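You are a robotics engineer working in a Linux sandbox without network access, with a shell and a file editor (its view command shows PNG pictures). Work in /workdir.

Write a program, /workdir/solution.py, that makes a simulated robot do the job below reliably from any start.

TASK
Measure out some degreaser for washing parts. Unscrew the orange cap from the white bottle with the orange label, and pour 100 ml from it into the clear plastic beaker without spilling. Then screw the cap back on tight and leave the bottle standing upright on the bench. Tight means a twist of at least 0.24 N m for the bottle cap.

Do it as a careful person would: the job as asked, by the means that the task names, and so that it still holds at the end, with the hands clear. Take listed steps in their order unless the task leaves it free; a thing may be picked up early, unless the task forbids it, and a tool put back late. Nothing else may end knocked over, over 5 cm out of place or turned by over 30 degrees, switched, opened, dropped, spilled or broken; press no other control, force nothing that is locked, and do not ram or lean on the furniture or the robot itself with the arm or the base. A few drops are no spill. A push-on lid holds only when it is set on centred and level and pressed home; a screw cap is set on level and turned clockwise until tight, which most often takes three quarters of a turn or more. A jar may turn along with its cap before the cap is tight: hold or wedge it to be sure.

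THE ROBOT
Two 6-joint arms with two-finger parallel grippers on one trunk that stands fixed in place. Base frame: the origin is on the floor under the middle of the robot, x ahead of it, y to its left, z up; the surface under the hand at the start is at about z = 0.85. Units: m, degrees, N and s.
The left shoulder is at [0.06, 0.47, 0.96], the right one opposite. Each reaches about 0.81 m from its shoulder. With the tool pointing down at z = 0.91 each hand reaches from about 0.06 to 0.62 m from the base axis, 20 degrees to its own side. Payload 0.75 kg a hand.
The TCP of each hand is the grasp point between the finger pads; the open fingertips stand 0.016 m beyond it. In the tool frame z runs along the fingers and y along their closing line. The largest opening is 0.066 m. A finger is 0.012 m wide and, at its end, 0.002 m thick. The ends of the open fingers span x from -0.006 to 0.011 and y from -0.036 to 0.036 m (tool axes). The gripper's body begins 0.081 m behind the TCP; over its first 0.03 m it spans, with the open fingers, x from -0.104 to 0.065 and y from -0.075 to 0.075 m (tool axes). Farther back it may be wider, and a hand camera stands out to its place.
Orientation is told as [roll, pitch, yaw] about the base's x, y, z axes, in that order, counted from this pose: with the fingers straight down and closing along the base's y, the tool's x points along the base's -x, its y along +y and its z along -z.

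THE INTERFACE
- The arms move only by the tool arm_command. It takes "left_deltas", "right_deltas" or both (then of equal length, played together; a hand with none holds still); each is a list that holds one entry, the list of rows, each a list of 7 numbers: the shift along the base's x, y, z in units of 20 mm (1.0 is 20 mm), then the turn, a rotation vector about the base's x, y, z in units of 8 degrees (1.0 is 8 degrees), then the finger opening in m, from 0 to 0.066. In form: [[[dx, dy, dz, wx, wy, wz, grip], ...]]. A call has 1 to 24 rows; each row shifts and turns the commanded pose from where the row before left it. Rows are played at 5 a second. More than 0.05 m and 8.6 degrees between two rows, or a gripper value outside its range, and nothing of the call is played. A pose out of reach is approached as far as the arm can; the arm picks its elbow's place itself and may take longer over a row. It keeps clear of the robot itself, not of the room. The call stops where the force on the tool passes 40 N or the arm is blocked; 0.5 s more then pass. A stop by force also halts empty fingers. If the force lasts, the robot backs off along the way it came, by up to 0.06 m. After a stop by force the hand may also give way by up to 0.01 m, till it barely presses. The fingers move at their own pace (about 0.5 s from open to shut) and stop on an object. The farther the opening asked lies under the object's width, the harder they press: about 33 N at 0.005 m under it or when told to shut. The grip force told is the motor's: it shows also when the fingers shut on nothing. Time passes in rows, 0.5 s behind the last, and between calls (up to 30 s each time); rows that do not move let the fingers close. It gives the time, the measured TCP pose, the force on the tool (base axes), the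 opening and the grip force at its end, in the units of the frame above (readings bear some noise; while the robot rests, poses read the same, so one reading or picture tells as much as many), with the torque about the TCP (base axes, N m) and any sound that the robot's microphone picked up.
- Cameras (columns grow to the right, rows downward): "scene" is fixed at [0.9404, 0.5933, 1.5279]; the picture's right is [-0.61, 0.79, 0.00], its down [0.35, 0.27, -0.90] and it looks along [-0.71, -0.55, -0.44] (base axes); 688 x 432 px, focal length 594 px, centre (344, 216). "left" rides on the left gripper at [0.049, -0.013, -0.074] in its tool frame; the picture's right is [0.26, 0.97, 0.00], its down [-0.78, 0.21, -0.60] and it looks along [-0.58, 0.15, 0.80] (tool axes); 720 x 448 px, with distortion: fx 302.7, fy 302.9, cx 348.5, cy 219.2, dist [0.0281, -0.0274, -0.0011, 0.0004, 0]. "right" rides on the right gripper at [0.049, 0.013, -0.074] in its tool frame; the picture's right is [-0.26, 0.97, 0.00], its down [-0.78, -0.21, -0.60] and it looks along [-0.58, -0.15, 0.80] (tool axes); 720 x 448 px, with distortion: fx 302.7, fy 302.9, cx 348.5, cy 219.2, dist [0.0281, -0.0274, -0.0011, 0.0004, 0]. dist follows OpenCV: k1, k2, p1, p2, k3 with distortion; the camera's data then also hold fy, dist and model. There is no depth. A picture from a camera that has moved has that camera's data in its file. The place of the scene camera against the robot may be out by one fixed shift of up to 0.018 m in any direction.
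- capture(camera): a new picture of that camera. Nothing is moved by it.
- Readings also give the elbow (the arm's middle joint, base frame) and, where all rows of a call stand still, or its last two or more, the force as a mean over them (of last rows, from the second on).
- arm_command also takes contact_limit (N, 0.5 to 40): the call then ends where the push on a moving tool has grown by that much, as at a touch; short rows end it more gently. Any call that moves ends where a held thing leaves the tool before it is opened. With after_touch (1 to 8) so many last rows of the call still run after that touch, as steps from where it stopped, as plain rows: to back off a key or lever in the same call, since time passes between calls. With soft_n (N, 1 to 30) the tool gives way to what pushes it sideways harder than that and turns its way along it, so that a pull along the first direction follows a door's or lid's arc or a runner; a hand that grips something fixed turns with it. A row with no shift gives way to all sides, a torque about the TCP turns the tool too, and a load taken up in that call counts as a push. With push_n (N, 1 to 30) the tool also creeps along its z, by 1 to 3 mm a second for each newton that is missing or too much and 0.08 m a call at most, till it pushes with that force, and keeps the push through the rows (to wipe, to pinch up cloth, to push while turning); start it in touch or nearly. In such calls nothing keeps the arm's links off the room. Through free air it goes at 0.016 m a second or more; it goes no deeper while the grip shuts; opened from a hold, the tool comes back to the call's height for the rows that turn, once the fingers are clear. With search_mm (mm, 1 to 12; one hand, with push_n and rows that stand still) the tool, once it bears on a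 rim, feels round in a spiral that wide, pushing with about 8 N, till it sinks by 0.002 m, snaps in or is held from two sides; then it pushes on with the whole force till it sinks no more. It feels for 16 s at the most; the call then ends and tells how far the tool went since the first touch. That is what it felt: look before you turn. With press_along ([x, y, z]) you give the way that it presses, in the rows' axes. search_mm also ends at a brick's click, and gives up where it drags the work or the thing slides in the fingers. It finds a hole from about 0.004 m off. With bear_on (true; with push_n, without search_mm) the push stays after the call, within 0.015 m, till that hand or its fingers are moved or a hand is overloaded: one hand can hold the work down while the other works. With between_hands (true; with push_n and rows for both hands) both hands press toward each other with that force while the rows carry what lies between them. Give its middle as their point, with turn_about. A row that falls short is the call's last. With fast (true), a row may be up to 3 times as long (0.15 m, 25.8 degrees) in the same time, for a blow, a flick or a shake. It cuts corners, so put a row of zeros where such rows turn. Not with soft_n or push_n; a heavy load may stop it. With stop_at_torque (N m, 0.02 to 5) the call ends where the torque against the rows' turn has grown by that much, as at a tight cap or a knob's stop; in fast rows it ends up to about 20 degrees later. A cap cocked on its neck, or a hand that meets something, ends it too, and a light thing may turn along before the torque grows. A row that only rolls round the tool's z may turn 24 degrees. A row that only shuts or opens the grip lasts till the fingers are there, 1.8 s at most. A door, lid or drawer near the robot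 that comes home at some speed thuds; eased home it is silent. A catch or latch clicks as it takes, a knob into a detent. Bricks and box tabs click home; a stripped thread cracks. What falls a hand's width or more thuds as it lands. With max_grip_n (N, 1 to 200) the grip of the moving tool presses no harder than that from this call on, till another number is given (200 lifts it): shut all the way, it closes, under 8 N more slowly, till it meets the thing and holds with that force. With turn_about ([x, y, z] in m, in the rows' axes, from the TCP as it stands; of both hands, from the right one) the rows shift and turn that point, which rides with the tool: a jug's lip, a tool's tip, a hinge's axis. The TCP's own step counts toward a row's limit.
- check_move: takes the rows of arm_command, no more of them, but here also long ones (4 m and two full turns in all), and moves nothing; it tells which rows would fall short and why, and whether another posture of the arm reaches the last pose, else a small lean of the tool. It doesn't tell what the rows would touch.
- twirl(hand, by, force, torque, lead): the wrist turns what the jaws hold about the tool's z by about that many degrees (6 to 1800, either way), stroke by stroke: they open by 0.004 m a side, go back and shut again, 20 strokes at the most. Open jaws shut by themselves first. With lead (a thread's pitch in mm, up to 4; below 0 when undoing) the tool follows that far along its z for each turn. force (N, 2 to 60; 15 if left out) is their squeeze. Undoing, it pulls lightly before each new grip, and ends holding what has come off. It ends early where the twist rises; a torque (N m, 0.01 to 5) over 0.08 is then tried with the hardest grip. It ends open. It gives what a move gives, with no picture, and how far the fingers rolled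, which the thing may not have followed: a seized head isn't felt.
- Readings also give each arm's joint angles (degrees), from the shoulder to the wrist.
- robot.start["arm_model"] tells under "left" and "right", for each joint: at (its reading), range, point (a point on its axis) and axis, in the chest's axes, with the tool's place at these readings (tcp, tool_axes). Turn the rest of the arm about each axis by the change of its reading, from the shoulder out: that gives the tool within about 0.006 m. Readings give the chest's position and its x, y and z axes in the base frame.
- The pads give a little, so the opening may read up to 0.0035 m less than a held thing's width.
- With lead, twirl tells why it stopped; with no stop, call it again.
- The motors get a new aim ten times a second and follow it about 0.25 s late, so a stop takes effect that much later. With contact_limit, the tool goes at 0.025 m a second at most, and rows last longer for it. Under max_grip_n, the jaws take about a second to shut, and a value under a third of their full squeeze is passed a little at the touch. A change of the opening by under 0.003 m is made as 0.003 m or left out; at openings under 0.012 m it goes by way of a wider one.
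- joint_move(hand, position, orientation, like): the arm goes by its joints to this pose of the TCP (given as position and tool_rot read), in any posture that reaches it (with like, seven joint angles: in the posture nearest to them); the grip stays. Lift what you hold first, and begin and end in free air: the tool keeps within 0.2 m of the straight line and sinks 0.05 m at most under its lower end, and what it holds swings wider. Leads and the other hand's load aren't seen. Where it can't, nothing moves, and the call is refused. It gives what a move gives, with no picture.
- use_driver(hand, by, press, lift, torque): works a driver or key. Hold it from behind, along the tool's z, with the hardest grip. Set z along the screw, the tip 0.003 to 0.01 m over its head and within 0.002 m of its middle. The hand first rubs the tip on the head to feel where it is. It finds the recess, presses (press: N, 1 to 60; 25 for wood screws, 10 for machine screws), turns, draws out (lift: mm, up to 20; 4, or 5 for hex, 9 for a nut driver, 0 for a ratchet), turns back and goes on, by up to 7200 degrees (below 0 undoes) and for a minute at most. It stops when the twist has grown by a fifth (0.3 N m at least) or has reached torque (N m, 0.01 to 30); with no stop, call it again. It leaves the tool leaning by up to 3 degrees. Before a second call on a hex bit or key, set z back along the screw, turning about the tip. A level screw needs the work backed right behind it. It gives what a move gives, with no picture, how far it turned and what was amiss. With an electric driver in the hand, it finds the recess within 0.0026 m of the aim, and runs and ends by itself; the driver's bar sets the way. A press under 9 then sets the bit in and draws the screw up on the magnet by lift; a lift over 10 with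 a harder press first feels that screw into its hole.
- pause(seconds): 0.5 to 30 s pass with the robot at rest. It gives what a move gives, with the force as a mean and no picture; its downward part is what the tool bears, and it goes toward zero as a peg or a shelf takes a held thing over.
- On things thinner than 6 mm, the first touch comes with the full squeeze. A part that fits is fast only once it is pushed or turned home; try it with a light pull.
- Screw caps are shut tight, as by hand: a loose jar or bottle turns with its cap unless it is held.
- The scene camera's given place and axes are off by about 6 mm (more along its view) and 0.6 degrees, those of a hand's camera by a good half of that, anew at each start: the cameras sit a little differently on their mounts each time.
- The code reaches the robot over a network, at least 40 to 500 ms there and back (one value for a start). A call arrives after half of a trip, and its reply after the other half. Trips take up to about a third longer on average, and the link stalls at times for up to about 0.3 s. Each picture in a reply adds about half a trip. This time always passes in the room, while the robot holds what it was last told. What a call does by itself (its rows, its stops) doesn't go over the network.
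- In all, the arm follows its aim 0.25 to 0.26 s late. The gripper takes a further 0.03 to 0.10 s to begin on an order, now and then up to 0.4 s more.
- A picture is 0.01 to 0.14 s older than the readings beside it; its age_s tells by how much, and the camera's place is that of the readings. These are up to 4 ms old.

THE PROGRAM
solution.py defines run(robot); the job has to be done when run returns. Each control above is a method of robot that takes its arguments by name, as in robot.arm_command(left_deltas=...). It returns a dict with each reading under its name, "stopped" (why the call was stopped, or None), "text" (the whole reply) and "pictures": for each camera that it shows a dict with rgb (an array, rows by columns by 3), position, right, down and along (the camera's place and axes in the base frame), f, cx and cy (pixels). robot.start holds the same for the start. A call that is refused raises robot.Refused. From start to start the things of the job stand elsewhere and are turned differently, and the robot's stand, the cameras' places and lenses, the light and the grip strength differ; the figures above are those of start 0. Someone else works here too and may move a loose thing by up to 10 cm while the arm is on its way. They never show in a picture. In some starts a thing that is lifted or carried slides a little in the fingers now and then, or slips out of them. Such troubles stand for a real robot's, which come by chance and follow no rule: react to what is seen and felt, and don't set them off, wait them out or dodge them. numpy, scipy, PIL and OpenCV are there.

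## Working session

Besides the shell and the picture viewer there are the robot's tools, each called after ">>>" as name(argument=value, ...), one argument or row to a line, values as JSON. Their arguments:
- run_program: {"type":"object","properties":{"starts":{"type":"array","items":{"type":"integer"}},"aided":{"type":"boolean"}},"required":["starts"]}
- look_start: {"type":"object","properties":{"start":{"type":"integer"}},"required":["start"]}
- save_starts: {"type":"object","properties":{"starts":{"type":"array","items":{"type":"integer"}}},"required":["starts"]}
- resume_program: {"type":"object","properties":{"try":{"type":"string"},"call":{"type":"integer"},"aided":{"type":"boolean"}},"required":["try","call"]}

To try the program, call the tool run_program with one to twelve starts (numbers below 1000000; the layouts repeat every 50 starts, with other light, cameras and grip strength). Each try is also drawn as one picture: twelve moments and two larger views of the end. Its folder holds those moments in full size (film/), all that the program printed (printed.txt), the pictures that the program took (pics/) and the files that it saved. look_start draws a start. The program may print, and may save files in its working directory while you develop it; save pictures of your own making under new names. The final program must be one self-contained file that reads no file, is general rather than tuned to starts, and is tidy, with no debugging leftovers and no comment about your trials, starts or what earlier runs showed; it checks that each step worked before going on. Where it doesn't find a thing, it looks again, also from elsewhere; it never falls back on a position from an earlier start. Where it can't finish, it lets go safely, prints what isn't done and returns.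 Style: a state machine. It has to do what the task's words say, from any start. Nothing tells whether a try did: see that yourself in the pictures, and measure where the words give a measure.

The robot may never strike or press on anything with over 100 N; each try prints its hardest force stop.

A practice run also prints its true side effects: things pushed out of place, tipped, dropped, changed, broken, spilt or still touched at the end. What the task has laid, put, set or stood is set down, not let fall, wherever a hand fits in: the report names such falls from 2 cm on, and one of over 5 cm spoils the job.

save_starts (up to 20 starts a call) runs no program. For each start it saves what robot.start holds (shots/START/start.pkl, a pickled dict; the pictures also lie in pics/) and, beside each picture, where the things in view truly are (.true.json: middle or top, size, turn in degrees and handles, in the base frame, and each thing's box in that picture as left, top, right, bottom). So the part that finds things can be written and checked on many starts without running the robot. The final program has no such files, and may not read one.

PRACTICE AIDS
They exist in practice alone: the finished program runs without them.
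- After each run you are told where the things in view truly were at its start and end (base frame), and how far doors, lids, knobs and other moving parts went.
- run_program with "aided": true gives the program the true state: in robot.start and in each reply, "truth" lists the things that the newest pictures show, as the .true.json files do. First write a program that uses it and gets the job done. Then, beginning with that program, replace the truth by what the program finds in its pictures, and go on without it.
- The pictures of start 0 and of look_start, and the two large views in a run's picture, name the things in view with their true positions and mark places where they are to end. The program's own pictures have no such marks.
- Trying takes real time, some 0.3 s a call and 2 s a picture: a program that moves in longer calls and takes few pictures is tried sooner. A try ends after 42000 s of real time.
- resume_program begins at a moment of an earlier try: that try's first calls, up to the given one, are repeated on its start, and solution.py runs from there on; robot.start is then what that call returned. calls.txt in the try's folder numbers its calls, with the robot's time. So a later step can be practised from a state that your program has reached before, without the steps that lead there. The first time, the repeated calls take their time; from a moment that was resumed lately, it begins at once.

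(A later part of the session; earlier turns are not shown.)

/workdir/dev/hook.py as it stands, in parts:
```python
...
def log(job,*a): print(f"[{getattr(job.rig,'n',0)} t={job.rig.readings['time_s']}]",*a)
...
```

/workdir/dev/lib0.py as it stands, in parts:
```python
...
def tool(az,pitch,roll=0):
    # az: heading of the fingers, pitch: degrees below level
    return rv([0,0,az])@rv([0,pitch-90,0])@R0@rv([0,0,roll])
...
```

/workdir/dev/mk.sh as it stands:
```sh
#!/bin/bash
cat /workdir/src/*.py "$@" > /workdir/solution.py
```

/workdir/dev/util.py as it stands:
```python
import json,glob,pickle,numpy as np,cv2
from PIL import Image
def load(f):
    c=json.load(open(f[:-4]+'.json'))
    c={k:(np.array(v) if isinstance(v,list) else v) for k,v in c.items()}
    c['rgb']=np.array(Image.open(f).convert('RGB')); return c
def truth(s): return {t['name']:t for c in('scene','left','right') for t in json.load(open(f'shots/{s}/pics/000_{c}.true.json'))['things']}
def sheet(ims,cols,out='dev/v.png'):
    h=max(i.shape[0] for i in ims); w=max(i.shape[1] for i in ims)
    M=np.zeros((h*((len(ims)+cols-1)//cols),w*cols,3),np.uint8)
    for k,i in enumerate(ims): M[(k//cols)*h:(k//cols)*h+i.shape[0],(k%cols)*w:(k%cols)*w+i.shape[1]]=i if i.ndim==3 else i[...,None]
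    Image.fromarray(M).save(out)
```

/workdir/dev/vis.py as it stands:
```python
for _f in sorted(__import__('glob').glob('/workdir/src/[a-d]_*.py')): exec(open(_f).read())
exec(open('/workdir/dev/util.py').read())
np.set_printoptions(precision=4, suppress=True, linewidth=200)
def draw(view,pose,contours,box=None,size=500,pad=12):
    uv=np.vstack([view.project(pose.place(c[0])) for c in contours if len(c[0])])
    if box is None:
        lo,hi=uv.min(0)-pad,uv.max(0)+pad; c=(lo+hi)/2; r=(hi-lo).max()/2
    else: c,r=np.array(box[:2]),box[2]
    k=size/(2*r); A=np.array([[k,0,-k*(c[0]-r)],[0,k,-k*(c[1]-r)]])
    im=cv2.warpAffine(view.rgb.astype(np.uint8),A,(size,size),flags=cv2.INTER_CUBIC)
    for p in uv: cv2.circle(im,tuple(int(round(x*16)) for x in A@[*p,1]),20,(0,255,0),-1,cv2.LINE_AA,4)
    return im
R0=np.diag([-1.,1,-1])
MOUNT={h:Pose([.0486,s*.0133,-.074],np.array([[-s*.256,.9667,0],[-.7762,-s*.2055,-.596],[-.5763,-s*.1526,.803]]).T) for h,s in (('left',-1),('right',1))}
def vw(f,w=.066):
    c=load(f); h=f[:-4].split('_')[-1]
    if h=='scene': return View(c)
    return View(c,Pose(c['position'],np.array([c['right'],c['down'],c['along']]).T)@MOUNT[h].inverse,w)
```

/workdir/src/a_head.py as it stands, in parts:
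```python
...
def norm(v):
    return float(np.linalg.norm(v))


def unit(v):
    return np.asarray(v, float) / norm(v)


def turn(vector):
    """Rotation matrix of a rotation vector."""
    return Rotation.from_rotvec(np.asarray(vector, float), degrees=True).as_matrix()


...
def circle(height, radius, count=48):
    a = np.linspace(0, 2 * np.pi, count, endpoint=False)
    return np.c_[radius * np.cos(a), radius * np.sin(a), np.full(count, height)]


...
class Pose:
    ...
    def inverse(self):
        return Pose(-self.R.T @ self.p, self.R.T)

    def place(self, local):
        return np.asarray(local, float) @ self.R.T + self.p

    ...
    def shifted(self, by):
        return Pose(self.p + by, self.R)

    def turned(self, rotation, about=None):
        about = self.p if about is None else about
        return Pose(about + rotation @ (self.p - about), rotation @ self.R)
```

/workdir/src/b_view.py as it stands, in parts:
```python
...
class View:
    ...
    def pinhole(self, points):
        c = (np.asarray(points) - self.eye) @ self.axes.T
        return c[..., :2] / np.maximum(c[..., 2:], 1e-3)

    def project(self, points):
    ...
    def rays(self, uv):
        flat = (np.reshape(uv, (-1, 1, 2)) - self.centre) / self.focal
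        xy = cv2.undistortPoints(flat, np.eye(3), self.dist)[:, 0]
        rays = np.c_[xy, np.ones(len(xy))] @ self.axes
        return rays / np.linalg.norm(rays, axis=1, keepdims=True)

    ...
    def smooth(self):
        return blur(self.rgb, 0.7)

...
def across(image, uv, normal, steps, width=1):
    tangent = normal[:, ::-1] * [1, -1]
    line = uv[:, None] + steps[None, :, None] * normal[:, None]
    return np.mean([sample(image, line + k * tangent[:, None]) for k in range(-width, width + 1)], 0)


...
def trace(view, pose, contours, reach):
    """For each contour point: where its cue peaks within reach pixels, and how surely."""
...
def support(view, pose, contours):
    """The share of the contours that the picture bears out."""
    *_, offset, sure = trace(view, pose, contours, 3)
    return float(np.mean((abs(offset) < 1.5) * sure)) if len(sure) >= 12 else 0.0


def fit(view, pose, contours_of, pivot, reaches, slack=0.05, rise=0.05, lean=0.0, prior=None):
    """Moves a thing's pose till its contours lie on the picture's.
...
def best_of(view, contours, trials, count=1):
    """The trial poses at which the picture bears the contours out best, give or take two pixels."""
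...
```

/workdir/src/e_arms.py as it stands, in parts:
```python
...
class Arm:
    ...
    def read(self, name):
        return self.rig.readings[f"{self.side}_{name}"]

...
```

```bash
cd /workdir && head -20 runs/014_start0/printed.txt | cut -c1-330; ls runs/014_start0/pics/*.png | xargs -n1 basename | tr '\n' ' '
```

```text
[2 t=2.5] survey [ 0.4749 -0.0371  0.85  ] [ 0.5234 -0.1766  0.9581] tle=[0.462, -0.044, 0.944]/0/11 cap=[0.462, -0.044, 1.033]/0/11 ker=[0.512, -0.183, 0.895]/0/-12
solution.py:897: UserWarning: Gimbal lock detected. Setting third angle to zero since it is not possible to uniquely determine all angles.
  while s: s=s()
[7 t=11.7] hover err=[-35.9  14.6  21.3] cap=[ 0.439  -0.0225  1.0543] ax=[0. 0. 1.] right p=[ 0.3154 -0.1598  1.0343] aim-p=[ 0. -0. -0.] w=0.0659 q=[62.0, -7.0, 0.0, 148.1, 29.0, -55.6, -17.3]
[11 t=16.8] hover err=[ 6.7 -1.5 -6.8] cap=[ 0.4457 -0.024   1.0476] ax=[-0.0124  0.0087  0.9999] right p=[ 0.3811 -0.0756  1.0463] aim-p=[2. 2. 6.] w=0.0659 q=[56.7, 6.6, 0.0, 126.4, 21.5, -45.0, -15.7]
[12 t=16.8] check_beaker [ 0.5232 -0.177   0.9578] shift=[0. 0. 0.]
[15 t=20.3] hover err=[-0.4  0.5 -0.7] cap=[ 0.4453 -0.0235  1.0469] ax=[-0.0169  0.0098  0.9998] right p=[ 0.3859 -0.0759  1.0396] aim-p=[2. 1. 6.] w=0.0659 q=[55.8, 7.9, 0.0, 126.3, 19.8, -45.8, -15.0]
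[19 t=25.7] hover err=[ 3.1 -2.1 -3.6] cap=[ 0.4484 -0.0256  1.0433] ax=[-0.0562 -0.0131  0.9983] right p=[ 0.4466 -0.0225  1.0345] aim-p=[3. 2. 8.] w=0.0659 q=[52.9, 20.4, 0.0, 108.4, 17.1, -40.7, -14.1]
[24 t=31.0] hover err=[-3.1  0.2 -0.7] cap=[ 0.4453 -0.0254  1.0426] ax=[-0.0574 -0.0229  0.9981] right p=[ 0.4481 -0.0256  1.0083] aim-p=[-0. -0.  4.] w=0.0659 q=[52.4, 24.4, 0.0, 110.0, 14.2, -48.0, -11.9]
[32 t=39.4] hover err=[-0.1 -0.   0.3] cap=[ 0.4452 -0.0254  1.0429] ax=[-0.0556 -0.0216  0.9982] right p=[ 0.4453 -0.0255  1.0082] aim-p=[ 1.  0. 15.] w=0.0659 q=[52.7, 24.4, 0.0, 110.4, 14.3, -49.0, -11.4]
[38 t=48.5] check_hold held=[-0.8286 -4.7174 -0.2184] ax=[-0.9999 -0.0072 -0.0071] right p=[ 0.4482 -0.0249  0.9634] aim-p=[ 3. -1.  3.] w=0.0609 q=[52.4, 30.9, 0.0, 110.3, 12.7, -54.8, -9.6] tle=[0.465, -0.049, 0.944]/0/13 cap=[0.465, -0.049, 1.034]/0/13 ker=[0.512, -0.183, 0.895]/0/-12
[39 t=48.5] check_beaker [ 0.5231 -0.1771  0.9577] shift=[0. 0. 0.]
[46 t=59.5] check_hold held=[-0.9313 -5.4158 -0.1069] ax=[-0.9994 -0.0056 -0.0332] right p=[0.384  0.126  0.9813] aim-p=[ 2.  2. 17.] w=0.0609 q=[64.6, 40.5, 0.0, 86.0, 16.9, -40.5, -15.1] tle=[0.405, 0.106, 0.962]/2/26 cap=[0.405, 0.103, 1.052]/2/26 ker=[0.512, -0.183, 0.895]/0/-12
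[57 t=72.1] check_hold held=[-3.4189 -5.2837  2.8428] ax=[-1.      0.0046  0.0085] right p=[0.3848 0.1267 0.9606] aim-p=[2. 1. 9.] w=0.0613 q=[64.5, 43.5, 0.0, 85.6, 15.2, -44.0, -13.5] tle=[0.408, 0.108, 0.944]/0/26 cap=[0.408, 0.108, 1.033]/0/26 ker=[0.512, -0.183, 0.895]/0/-12
[66 t=83.5] over [0.4118 0.1114 1.0387] [ 0.0272 -0.026   0.9993] left p=[0.4117 0.1103 1.0775] aim-p=[-0.  2.  8.] w=0.0659 q=[45.9, 39.7, 0.0, 25.8, -0.8, 116.7, -1.2]
[74 t=91.7] over [0.4121 0.1112 1.039 ] [ 0.0267 -0.0251  0.9993] left p=[0.4126 0.11   1.0778] aim-p=[ 0. -1.  1.] w=0.0659 q=[45.6, 41.1, 0.0, 23.1, 0.0, 118.2, -1.3]
[82 t=100.1] over [0.4122 0.1111 1.039 ] [ 0.0264 -0.0247  0.9993] left p=[0.4135 0.1104 1.0783] aim-p=[-1.  1. 12.] w=0.0659 q=[45.5, 41.3, 0.0, 22.7, 0.0, 118.3, -1.7]
[85 t=104.0] roll 80 [0.415  0.1166 1.0378] [ 0.0218 -0.042   0.9989] in tool [-4.8926  2.8009 40.5788] [ 0.004  -0.0086 -1.    ] left p=[0.4134 0.1102 1.0782] aim-p=[-1.  1. 12.] w=0.0659 q=[45.7, 41.1, 0.0, 23.1, -0.5, 118.0, 79.9] tle=[0.409, 0.108, 0.944]/0/26 cap=[0.409, 0.108, 1.034]/0/26 ker=[0.512, -0.183, 0.895]/0/-12
[88 t=107.9] roll 160 [0.4105 0.1202 1.0395] [ 0.0356 -0.0266  0.999 ] in tool [-8.3924 -3.08   42.7319] [-0.0065 -0.011  -0.9999] left p=[0.4124 0.1097 1.0818] aim-p=[-0.  2.  9.] w=0.0659 q=[45.7, 44.1, 0.0, 16.5, -0.3, 122.0, 159.9] tle=[0.409, 0.108, 0.944]/0/26 cap=[0.409, 0.108, 1.034]/0/26 ker=[0.512, -0.183, 0.895]/0/-12
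[91 t=111.5] roll 80 [0.4153 0.1165 1.0385] [ 0.0232 -0.0416  0.9989] in tool [-4.8054  4.1341 33.2846] [ 0.0049  0.0085 -1.    ] left p=[0.4148 0.1088 1.0715] aim-p=[-3.  3. 19.] w=0.0659 q=[45.7, 42.8, 0.0, 21.2, -0.6, 119.1, 80.4] tle=[0.409, 0.108, 0.944]/0/26 cap=[0.409, 0.108, 1.034]/0/26 ker=[0.512, -0.183, 0.895]/0/-12
000_left.png 000_right.png 000_scene.png 002_scene.png 008_right.png 013_right.png 014_scene.png 017_right.png 022_right.png 028_right.png 038_right.png 045_right.png 046_scene.png 054_right.png 067_right.png 071_left.png 078_left.png 088_left.png 097_left.png 101_left.png 104_left.png 108_left.png 112_left.png 115_left.png 119_left.png 
```

View /workdir/runs/014_start0/film.png

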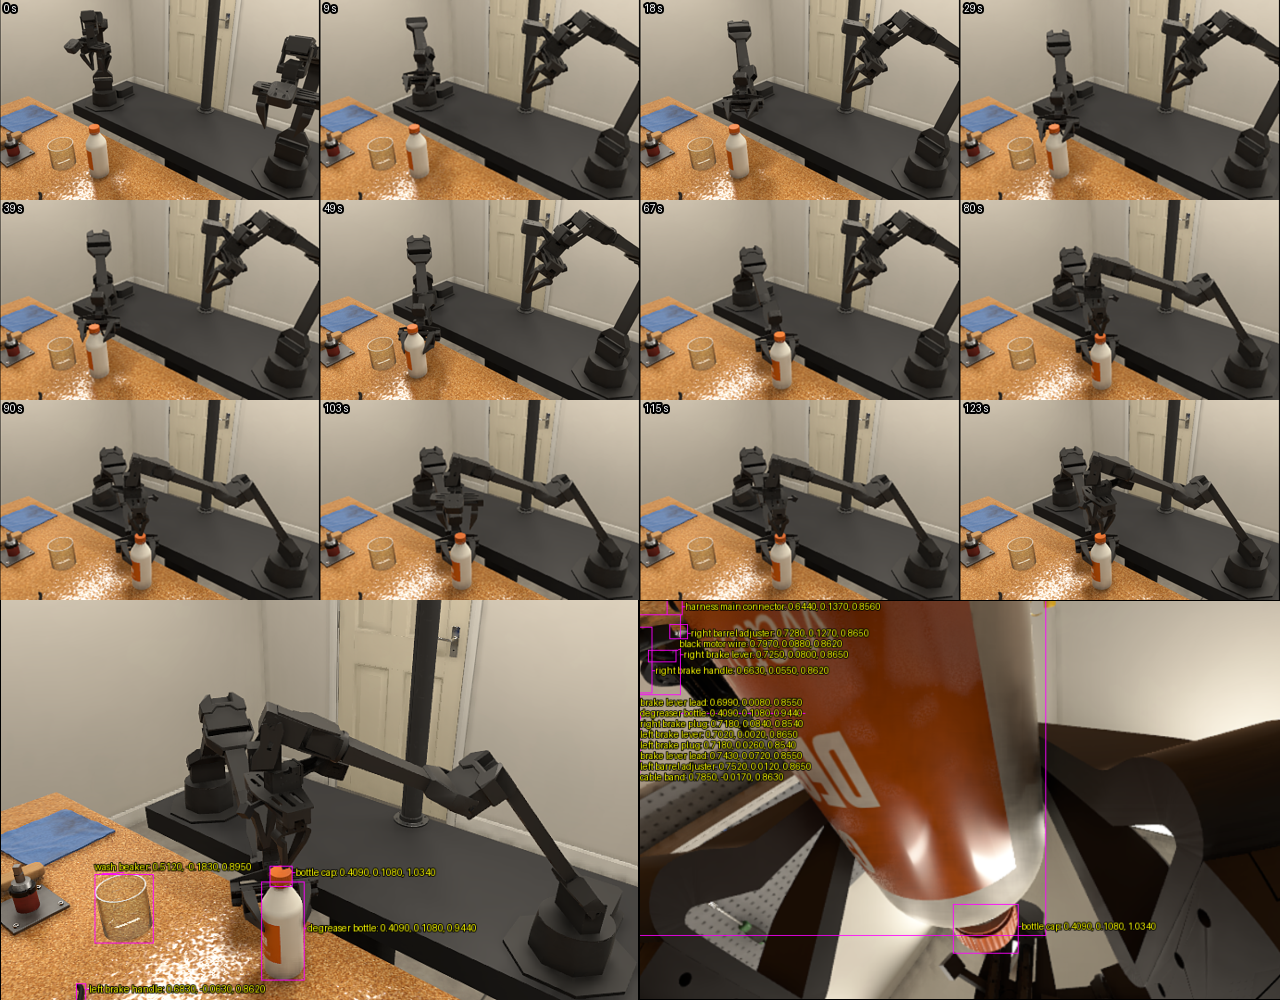

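```bash
cd /workdir
python - <<'E'
exec(open('dev/vis.py').read())
ims=[]
for s,h in ((0,'left'),(14,'left'),(5,'left'),(0,'right'),(14,'right'),(7,'right')):
    v=vw(f'shots/{s}/pics/000_{h}.png'); im=cv2.resize((255*(v.rgb[90:300,150:570]/255)**.6).astype(np.uint8),None,fx=1.5,fy=1.5,interpolation=cv2.INTER_CUBIC)
    for p in [(x,y,.016) for x in(-.006,.006) for y in(-.035,-.033,.033,.035)]:
        u=(v.project(v.tool.place(p))-[150,90]+.5)*1.5-.5; cv2.circle(im,tuple(int(x) for x in u),2,(0,255,0),-1)
    ims.append(im)
sheet(ims,3)
E
```

```text
(no output)
```

View /workdir/dev/v.png

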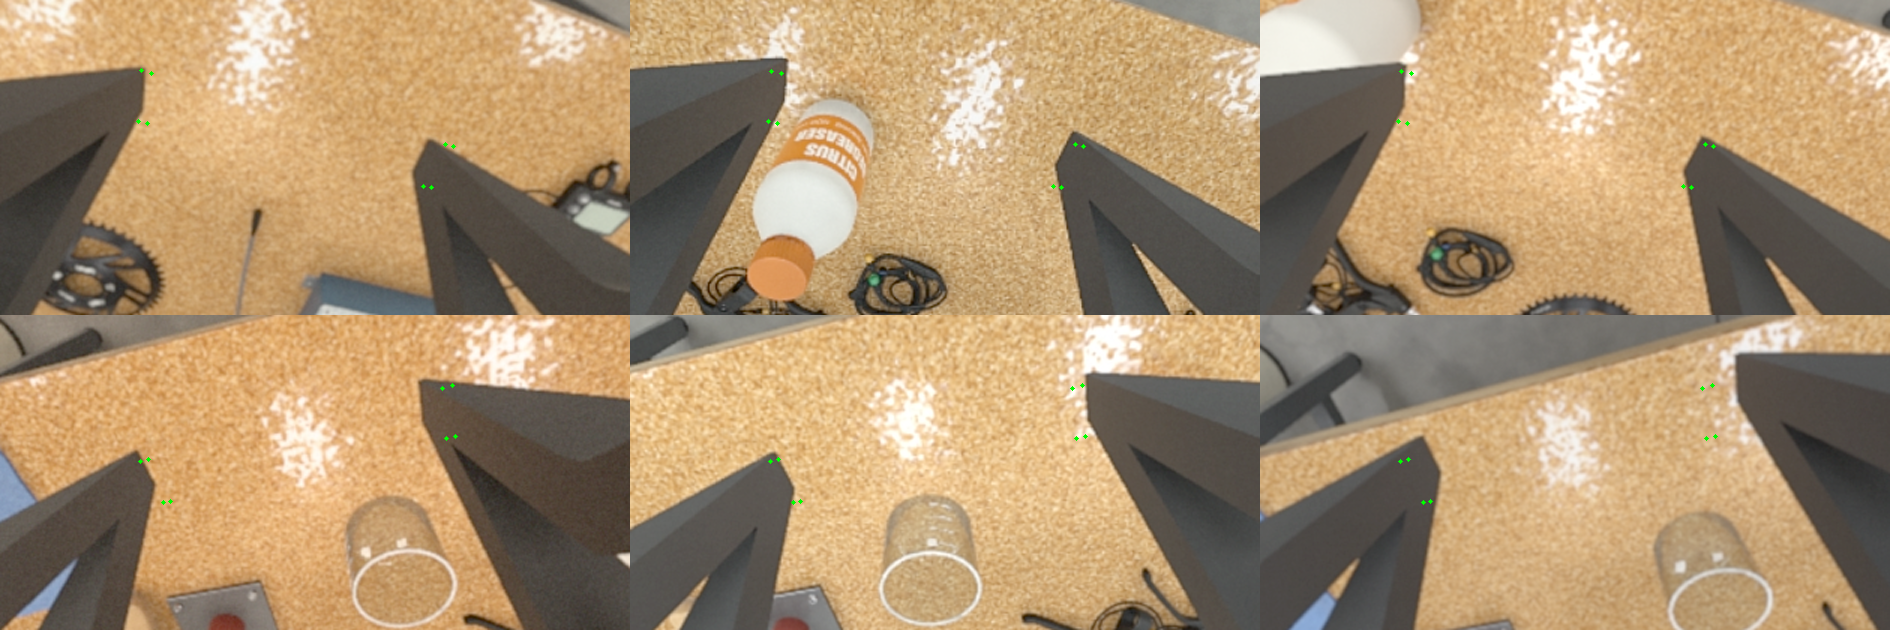

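```bash
cd /workdir && cat > dev/calf.py <<'E'
exec(open('dev/vis.py').read())
def lines(x,s,W=.066):
    w,z0,t,a,b,c,e=x; w/=1000;z0/=1000;t/=1000;e/=1000
    A0=np.array([w,s*(W/2+t),z0]); B0=np.array([w,s*(W/2+e),z0]); C0=np.array([-w,s*(W/2+e),z0])
    A=np.array([a,s*b,-1]); C=np.array([-c,0,-1])
    return [(A0+.002*A,A0+.03*A),(B0+.15*(C0-B0),B0+.85*(C0-B0)),(C0+.003*C,C0+.035*C)]
def dark(view,uv,n,steps):
    g=np.log(view.smooth.max(2)+20) if not hasattr(view,'g') else view.g; view.g=g
    g=view.smooth.max(2); 
    return (across(g,uv,n,steps+1,2)-across(g,uv,n,steps-1,2))/60
def cons(v,p,x):
    out=[]
    for s in (1,-1):
        inside=v.project(p.place([0,s*.042,-.01]))
        for (a,b),n in zip(lines(x,s),(24,8,24)):
            P=np.linspace(a,b,n); uv=v.project(p.place(P)); t=np.gradient(uv,axis=0); nn=t[:,::-1]*[1,-1]/np.linalg.norm(t,axis=1,keepdims=True)
            out.append((P,nn*np.sign(((uv-inside)*nn).sum()),dark))
    return [(np.vstack([o[0] for o in out]),np.vstack([o[1] for o in out]),dark)]
x=np.array([5.5,18,1,.22,.46,.22,0])
V=[]
for s in range(30):
  for h in('left','right'):
    v=vw(f'shots/{s}/pics/000_{h}.png'); v.hidden[:]=0; T=v.tool
    g=np.arange(-.01,.0101,.001)
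    p=best_of(v,cons(v,T,x),[T.shifted(T.R@[a,b,c]) for a in g for b in g for c in(-.004,0,.004)])[0]
    p=fit(v,p,lambda p:cons(v,p,x),0,(8,5,4),.005,.005,prior=T); V.append([v,p,T])
def mv(T,y): return T.turned(turn(T.R@y[3:6]),T.place(MOUNT['left'].p)).shifted(T.R@y[:3]/1000)
Y=[np.r_[T.inverse.place(p.p)*1000,0,0,0] for v,p,T in V]
def miss(v,p,x,D):
    out=[];k=0
    for s in(1,-1):
        for (a,b),n in zip(lines(x,s),(24,8,24)):
            A,B=v.pinhole(p.place([a,b]))*303; e=unit(B-A); q=D[0][k:k+n]-A; out.append(q[:,0]*e[1]-q[:,1]*e[0]); k+=n
    m=np.concatenate(out); return D[1]*np.sign(m)*np.sqrt(np.log1p((m/.7)**2))*.4
for it in range(5):
    D=[]
    for (v,_,T),y in zip(V,Y):
        d=trace(v,mv(T,y),cons(v,mv(T,y),x),6 if it<2 else 3); D.append((v.pinhole(v.eye+v.rays(d[2]))*303,d[4]))
    def one(i,x,y): return np.r_[miss(V[i][0],mv(V[i][2],y),x,D[i]),y[:3]/2.5,y[3:]/.25]
    for gn in range(4):
        H=np.zeros((7+6*len(V),)*2); gr=np.zeros(len(H))
        for i in range(len(V)):
            z=np.r_[x,Y[i]]; f=lambda z:one(i,z[:7],z[7:]); r=f(z); J=np.array([(f(z+1e-3*e)-r)/1e-3 for e in np.eye(13)]).T
            ix=np.r_[0:7,7+6*i:13+6*i]; H[np.ix_(ix,ix)]+=J.T@J; gr[ix]+=J.T@r
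        dz=-np.linalg.solve(H+1e-6*np.eye(len(H)),gr); x=x+dz[:7]; Y=[y+dz[7+6*i:13+6*i] for i,y in enumerate(Y)]
    print(x,np.mean(Y,0),np.std(Y,0))
Y=np.array(Y); print(Y[0::2].mean(0),Y[1::2].mean(0)); print(Y[[0,1,28,29]])
print(np.round([support(v,mv(T,y),cons(v,mv(T,y),x)) for (v,_,T),y in zip(V,Y)],2))
sheet([draw(V[i][0],mv(V[i][2],Y[i]),cons(V[i][0],mv(V[i][2],Y[i]),x),size=600) for i in (0,1,15)],3)
E
time python dev/calf.py
```

```text
[ 5.7753 23.5103 -0.4513  0.1843  0.5241  0.1949  2.6383] [ 0.401  -0.0723 -0.0031 -0.0065  0.0164  0.0079] [2.6834 2.311  3.2139 0.2087 0.1113 0.1268]
[ 5.5401 22.3791  1.8898  0.2221  0.3735  0.1946  2.3546] [ 0.4239 -0.0639 -0.0032 -0.001   0.0093  0.005 ] [2.6697 2.2655 3.2294 0.1729 0.0655 0.1522]
[ 5.5378 22.3918  1.9322  0.2214  0.3737  0.1956  2.3594] [ 0.425  -0.0632 -0.0031 -0.001   0.0088  0.0051] [2.6734 2.2581 3.2222 0.1721 0.0655 0.1543]
[ 5.5365 22.3916  1.9373  0.2214  0.3737  0.1957  2.3588] [ 0.4248 -0.0623 -0.0031 -0.0011  0.0089  0.0052] [2.6729 2.2568 3.2191 0.1718 0.0656 0.1543]
[ 5.5369 22.3928  1.9365  0.2213  0.3738  0.1957  2.359 ] [ 0.425  -0.0622 -0.0031 -0.0012  0.0089  0.0053] [2.6728 2.2566 3.2197 0.1718 0.0656 0.1545]
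[ 0.782  -0.0916  0.1651 -0.1515  0.0204  0.097 ] [ 0.0679 -0.0327 -0.1713  0.149  -0.0027 -0.0863]
[[-3.0258 -2.0898  4.3331 -0.0979 -0.0797  0.2028]
 [-0.5708 -4.1268  4.0127  0.2088 -0.0103 -0.01  ]
 [-0.4055  0.1508  4.3573 -0.1681  0.028   0.1721]
 [ 2.0921  1.2947 -3.03    0.2528 -0.0714 -0.271 ]]
[0.87 0.82 0.92 0.81 0.92 0.85 0.85 0.91 0.92 0.91 0.93 0.73 0.88 0.84 0.92 0.95 0.92 0.78 0.91 0.85 0.92 0.88 0.92 0.81 0.92 0.88 0.93 0.94 0.86 0.88 0.91 0.88 0.87 0.87 0.89 0.88 0.95 0.87 0.82
 0.7  0.83 0.9  0.87 0.82 0.36 0.9  0.91 0.76 0.85 0.87 0.93 0.92 0.92 0.6  0.84 0.88 0.9  0.9  0.91 0.71]
real	0m20.200s
user	0m19.757s
sys	0m1.404s
```

View /workdir/dev/v.png

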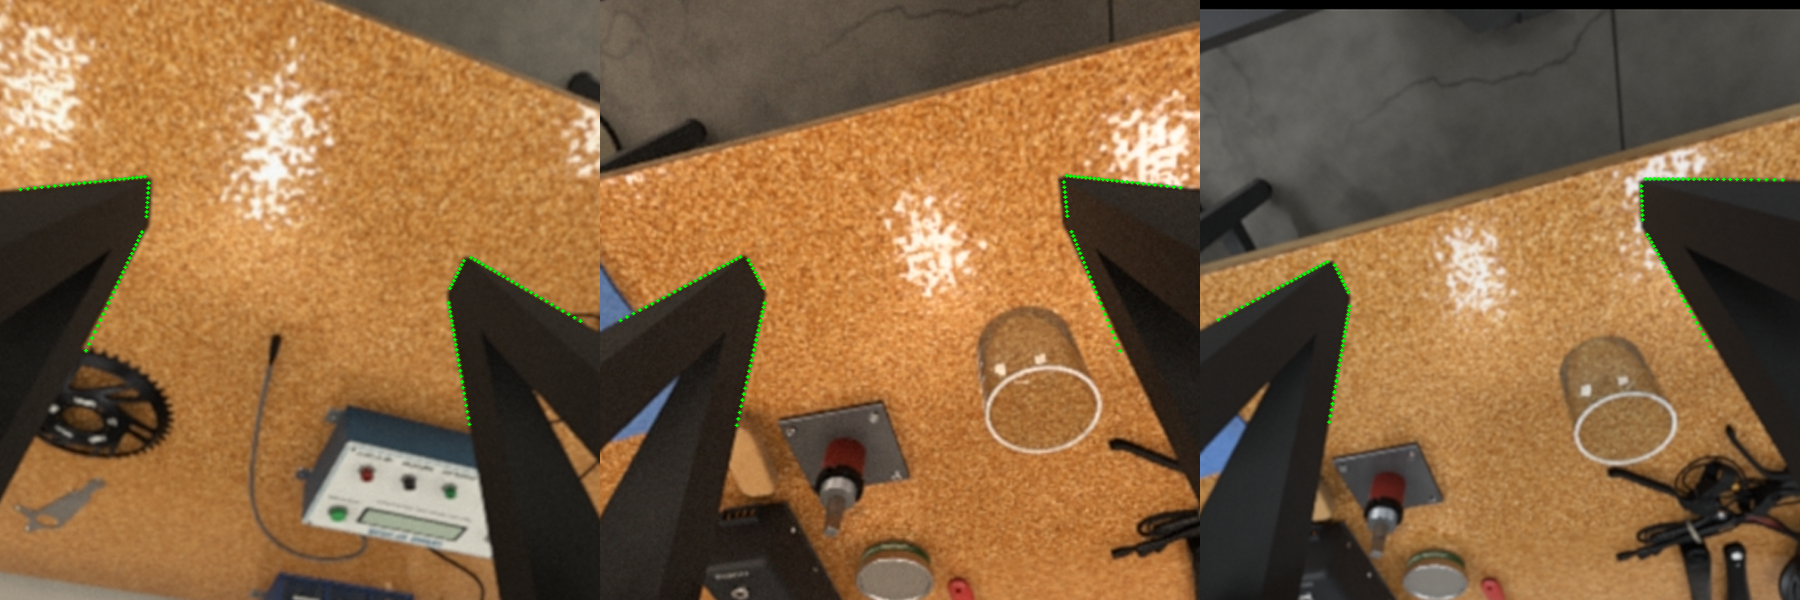

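```bash
cd /workdir && sed -i 's/A0=np.array(\[w,s\*(W\/2+t),z0\]); B0=np.array(\[w,s\*(W\/2+e),z0\]); C0=np.array(\[-w,s\*(W\/2+e),z0\])/A0=np.array([e+w,s*(W\/2+t),z0]); B0=np.array([e+w,s*(W\/2),z0]); C0=np.array([e-w,s*(W\/2),z0])/; s/^x=np.array(.*/x=np.array([5.2,16,-.3,.22,.37,.195,3.2])/' dev/calf.py && python dev/calf.py | head -14
```

```text
[ 5.2102 15.5993 -0.6614  0.2193  0.3782  0.1964  3.826 ] [ 0.0036 -0.1244 -0.0004  0.0017  0.0021 -0.0001] [2.5924 2.3401 3.3286 0.1662 0.0696 0.1526]
[ 5.1902 15.6681 -0.6066  0.2191  0.3801  0.1974  3.7989] [ 0.0037 -0.1205 -0.0005  0.0016  0.0022  0.001 ] [2.5789 2.3168 3.277  0.1663 0.069  0.1595]
[ 5.18   15.698  -0.5636  0.2189  0.3806  0.198   3.7873] [ 0.0038 -0.12   -0.0006  0.0015  0.0022  0.0013] [2.5727 2.3094 3.2546 0.1657 0.069  0.1623]
[ 5.1749 15.7093 -0.5374  0.2188  0.3807  0.1982  3.7812] [ 0.0037 -0.1206 -0.0006  0.0014  0.0022  0.0012] [2.57   2.307  3.2452 0.1649 0.0693 0.1631]
[ 5.1726 15.7151 -0.528   0.2188  0.3808  0.1983  3.7792] [ 0.0037 -0.1209 -0.0006  0.0014  0.0023  0.0012] [2.5692 2.3055 3.2409 0.1646 0.0693 0.1638]
[ 0.3518 -1.0372  0.183  -0.1414  0.0115  0.1115] [-0.3443  0.7953 -0.1843  0.1442 -0.0069 -0.1091]
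[[-3.3078 -2.8003  4.3098 -0.0887 -0.0844  0.2182]
 [-0.9901 -2.9603  3.9391  0.191  -0.023  -0.0133]
 [-0.8289 -0.7552  4.2287 -0.1515  0.0177  0.1736]
 [ 1.4839  2.065  -2.5817  0.2412 -0.0896 -0.2823]]
[0.84 0.82 0.93 0.81 0.9  0.81 0.84 0.89 0.9  0.89 0.91 0.72 0.87 0.83 0.92 0.94 0.9  0.76 0.89 0.82 0.91 0.86 0.91 0.79 0.9  0.85 0.93 0.93 0.84 0.86 0.91 0.86 0.85 0.85 0.89 0.86 0.92 0.86 0.82
 0.67 0.82 0.87 0.85 0.81 0.68 0.85 0.88 0.74 0.83 0.85 0.92 0.9  0.91 0.82 0.83 0.87 0.88 0.88 0.9  0.7 ]
```

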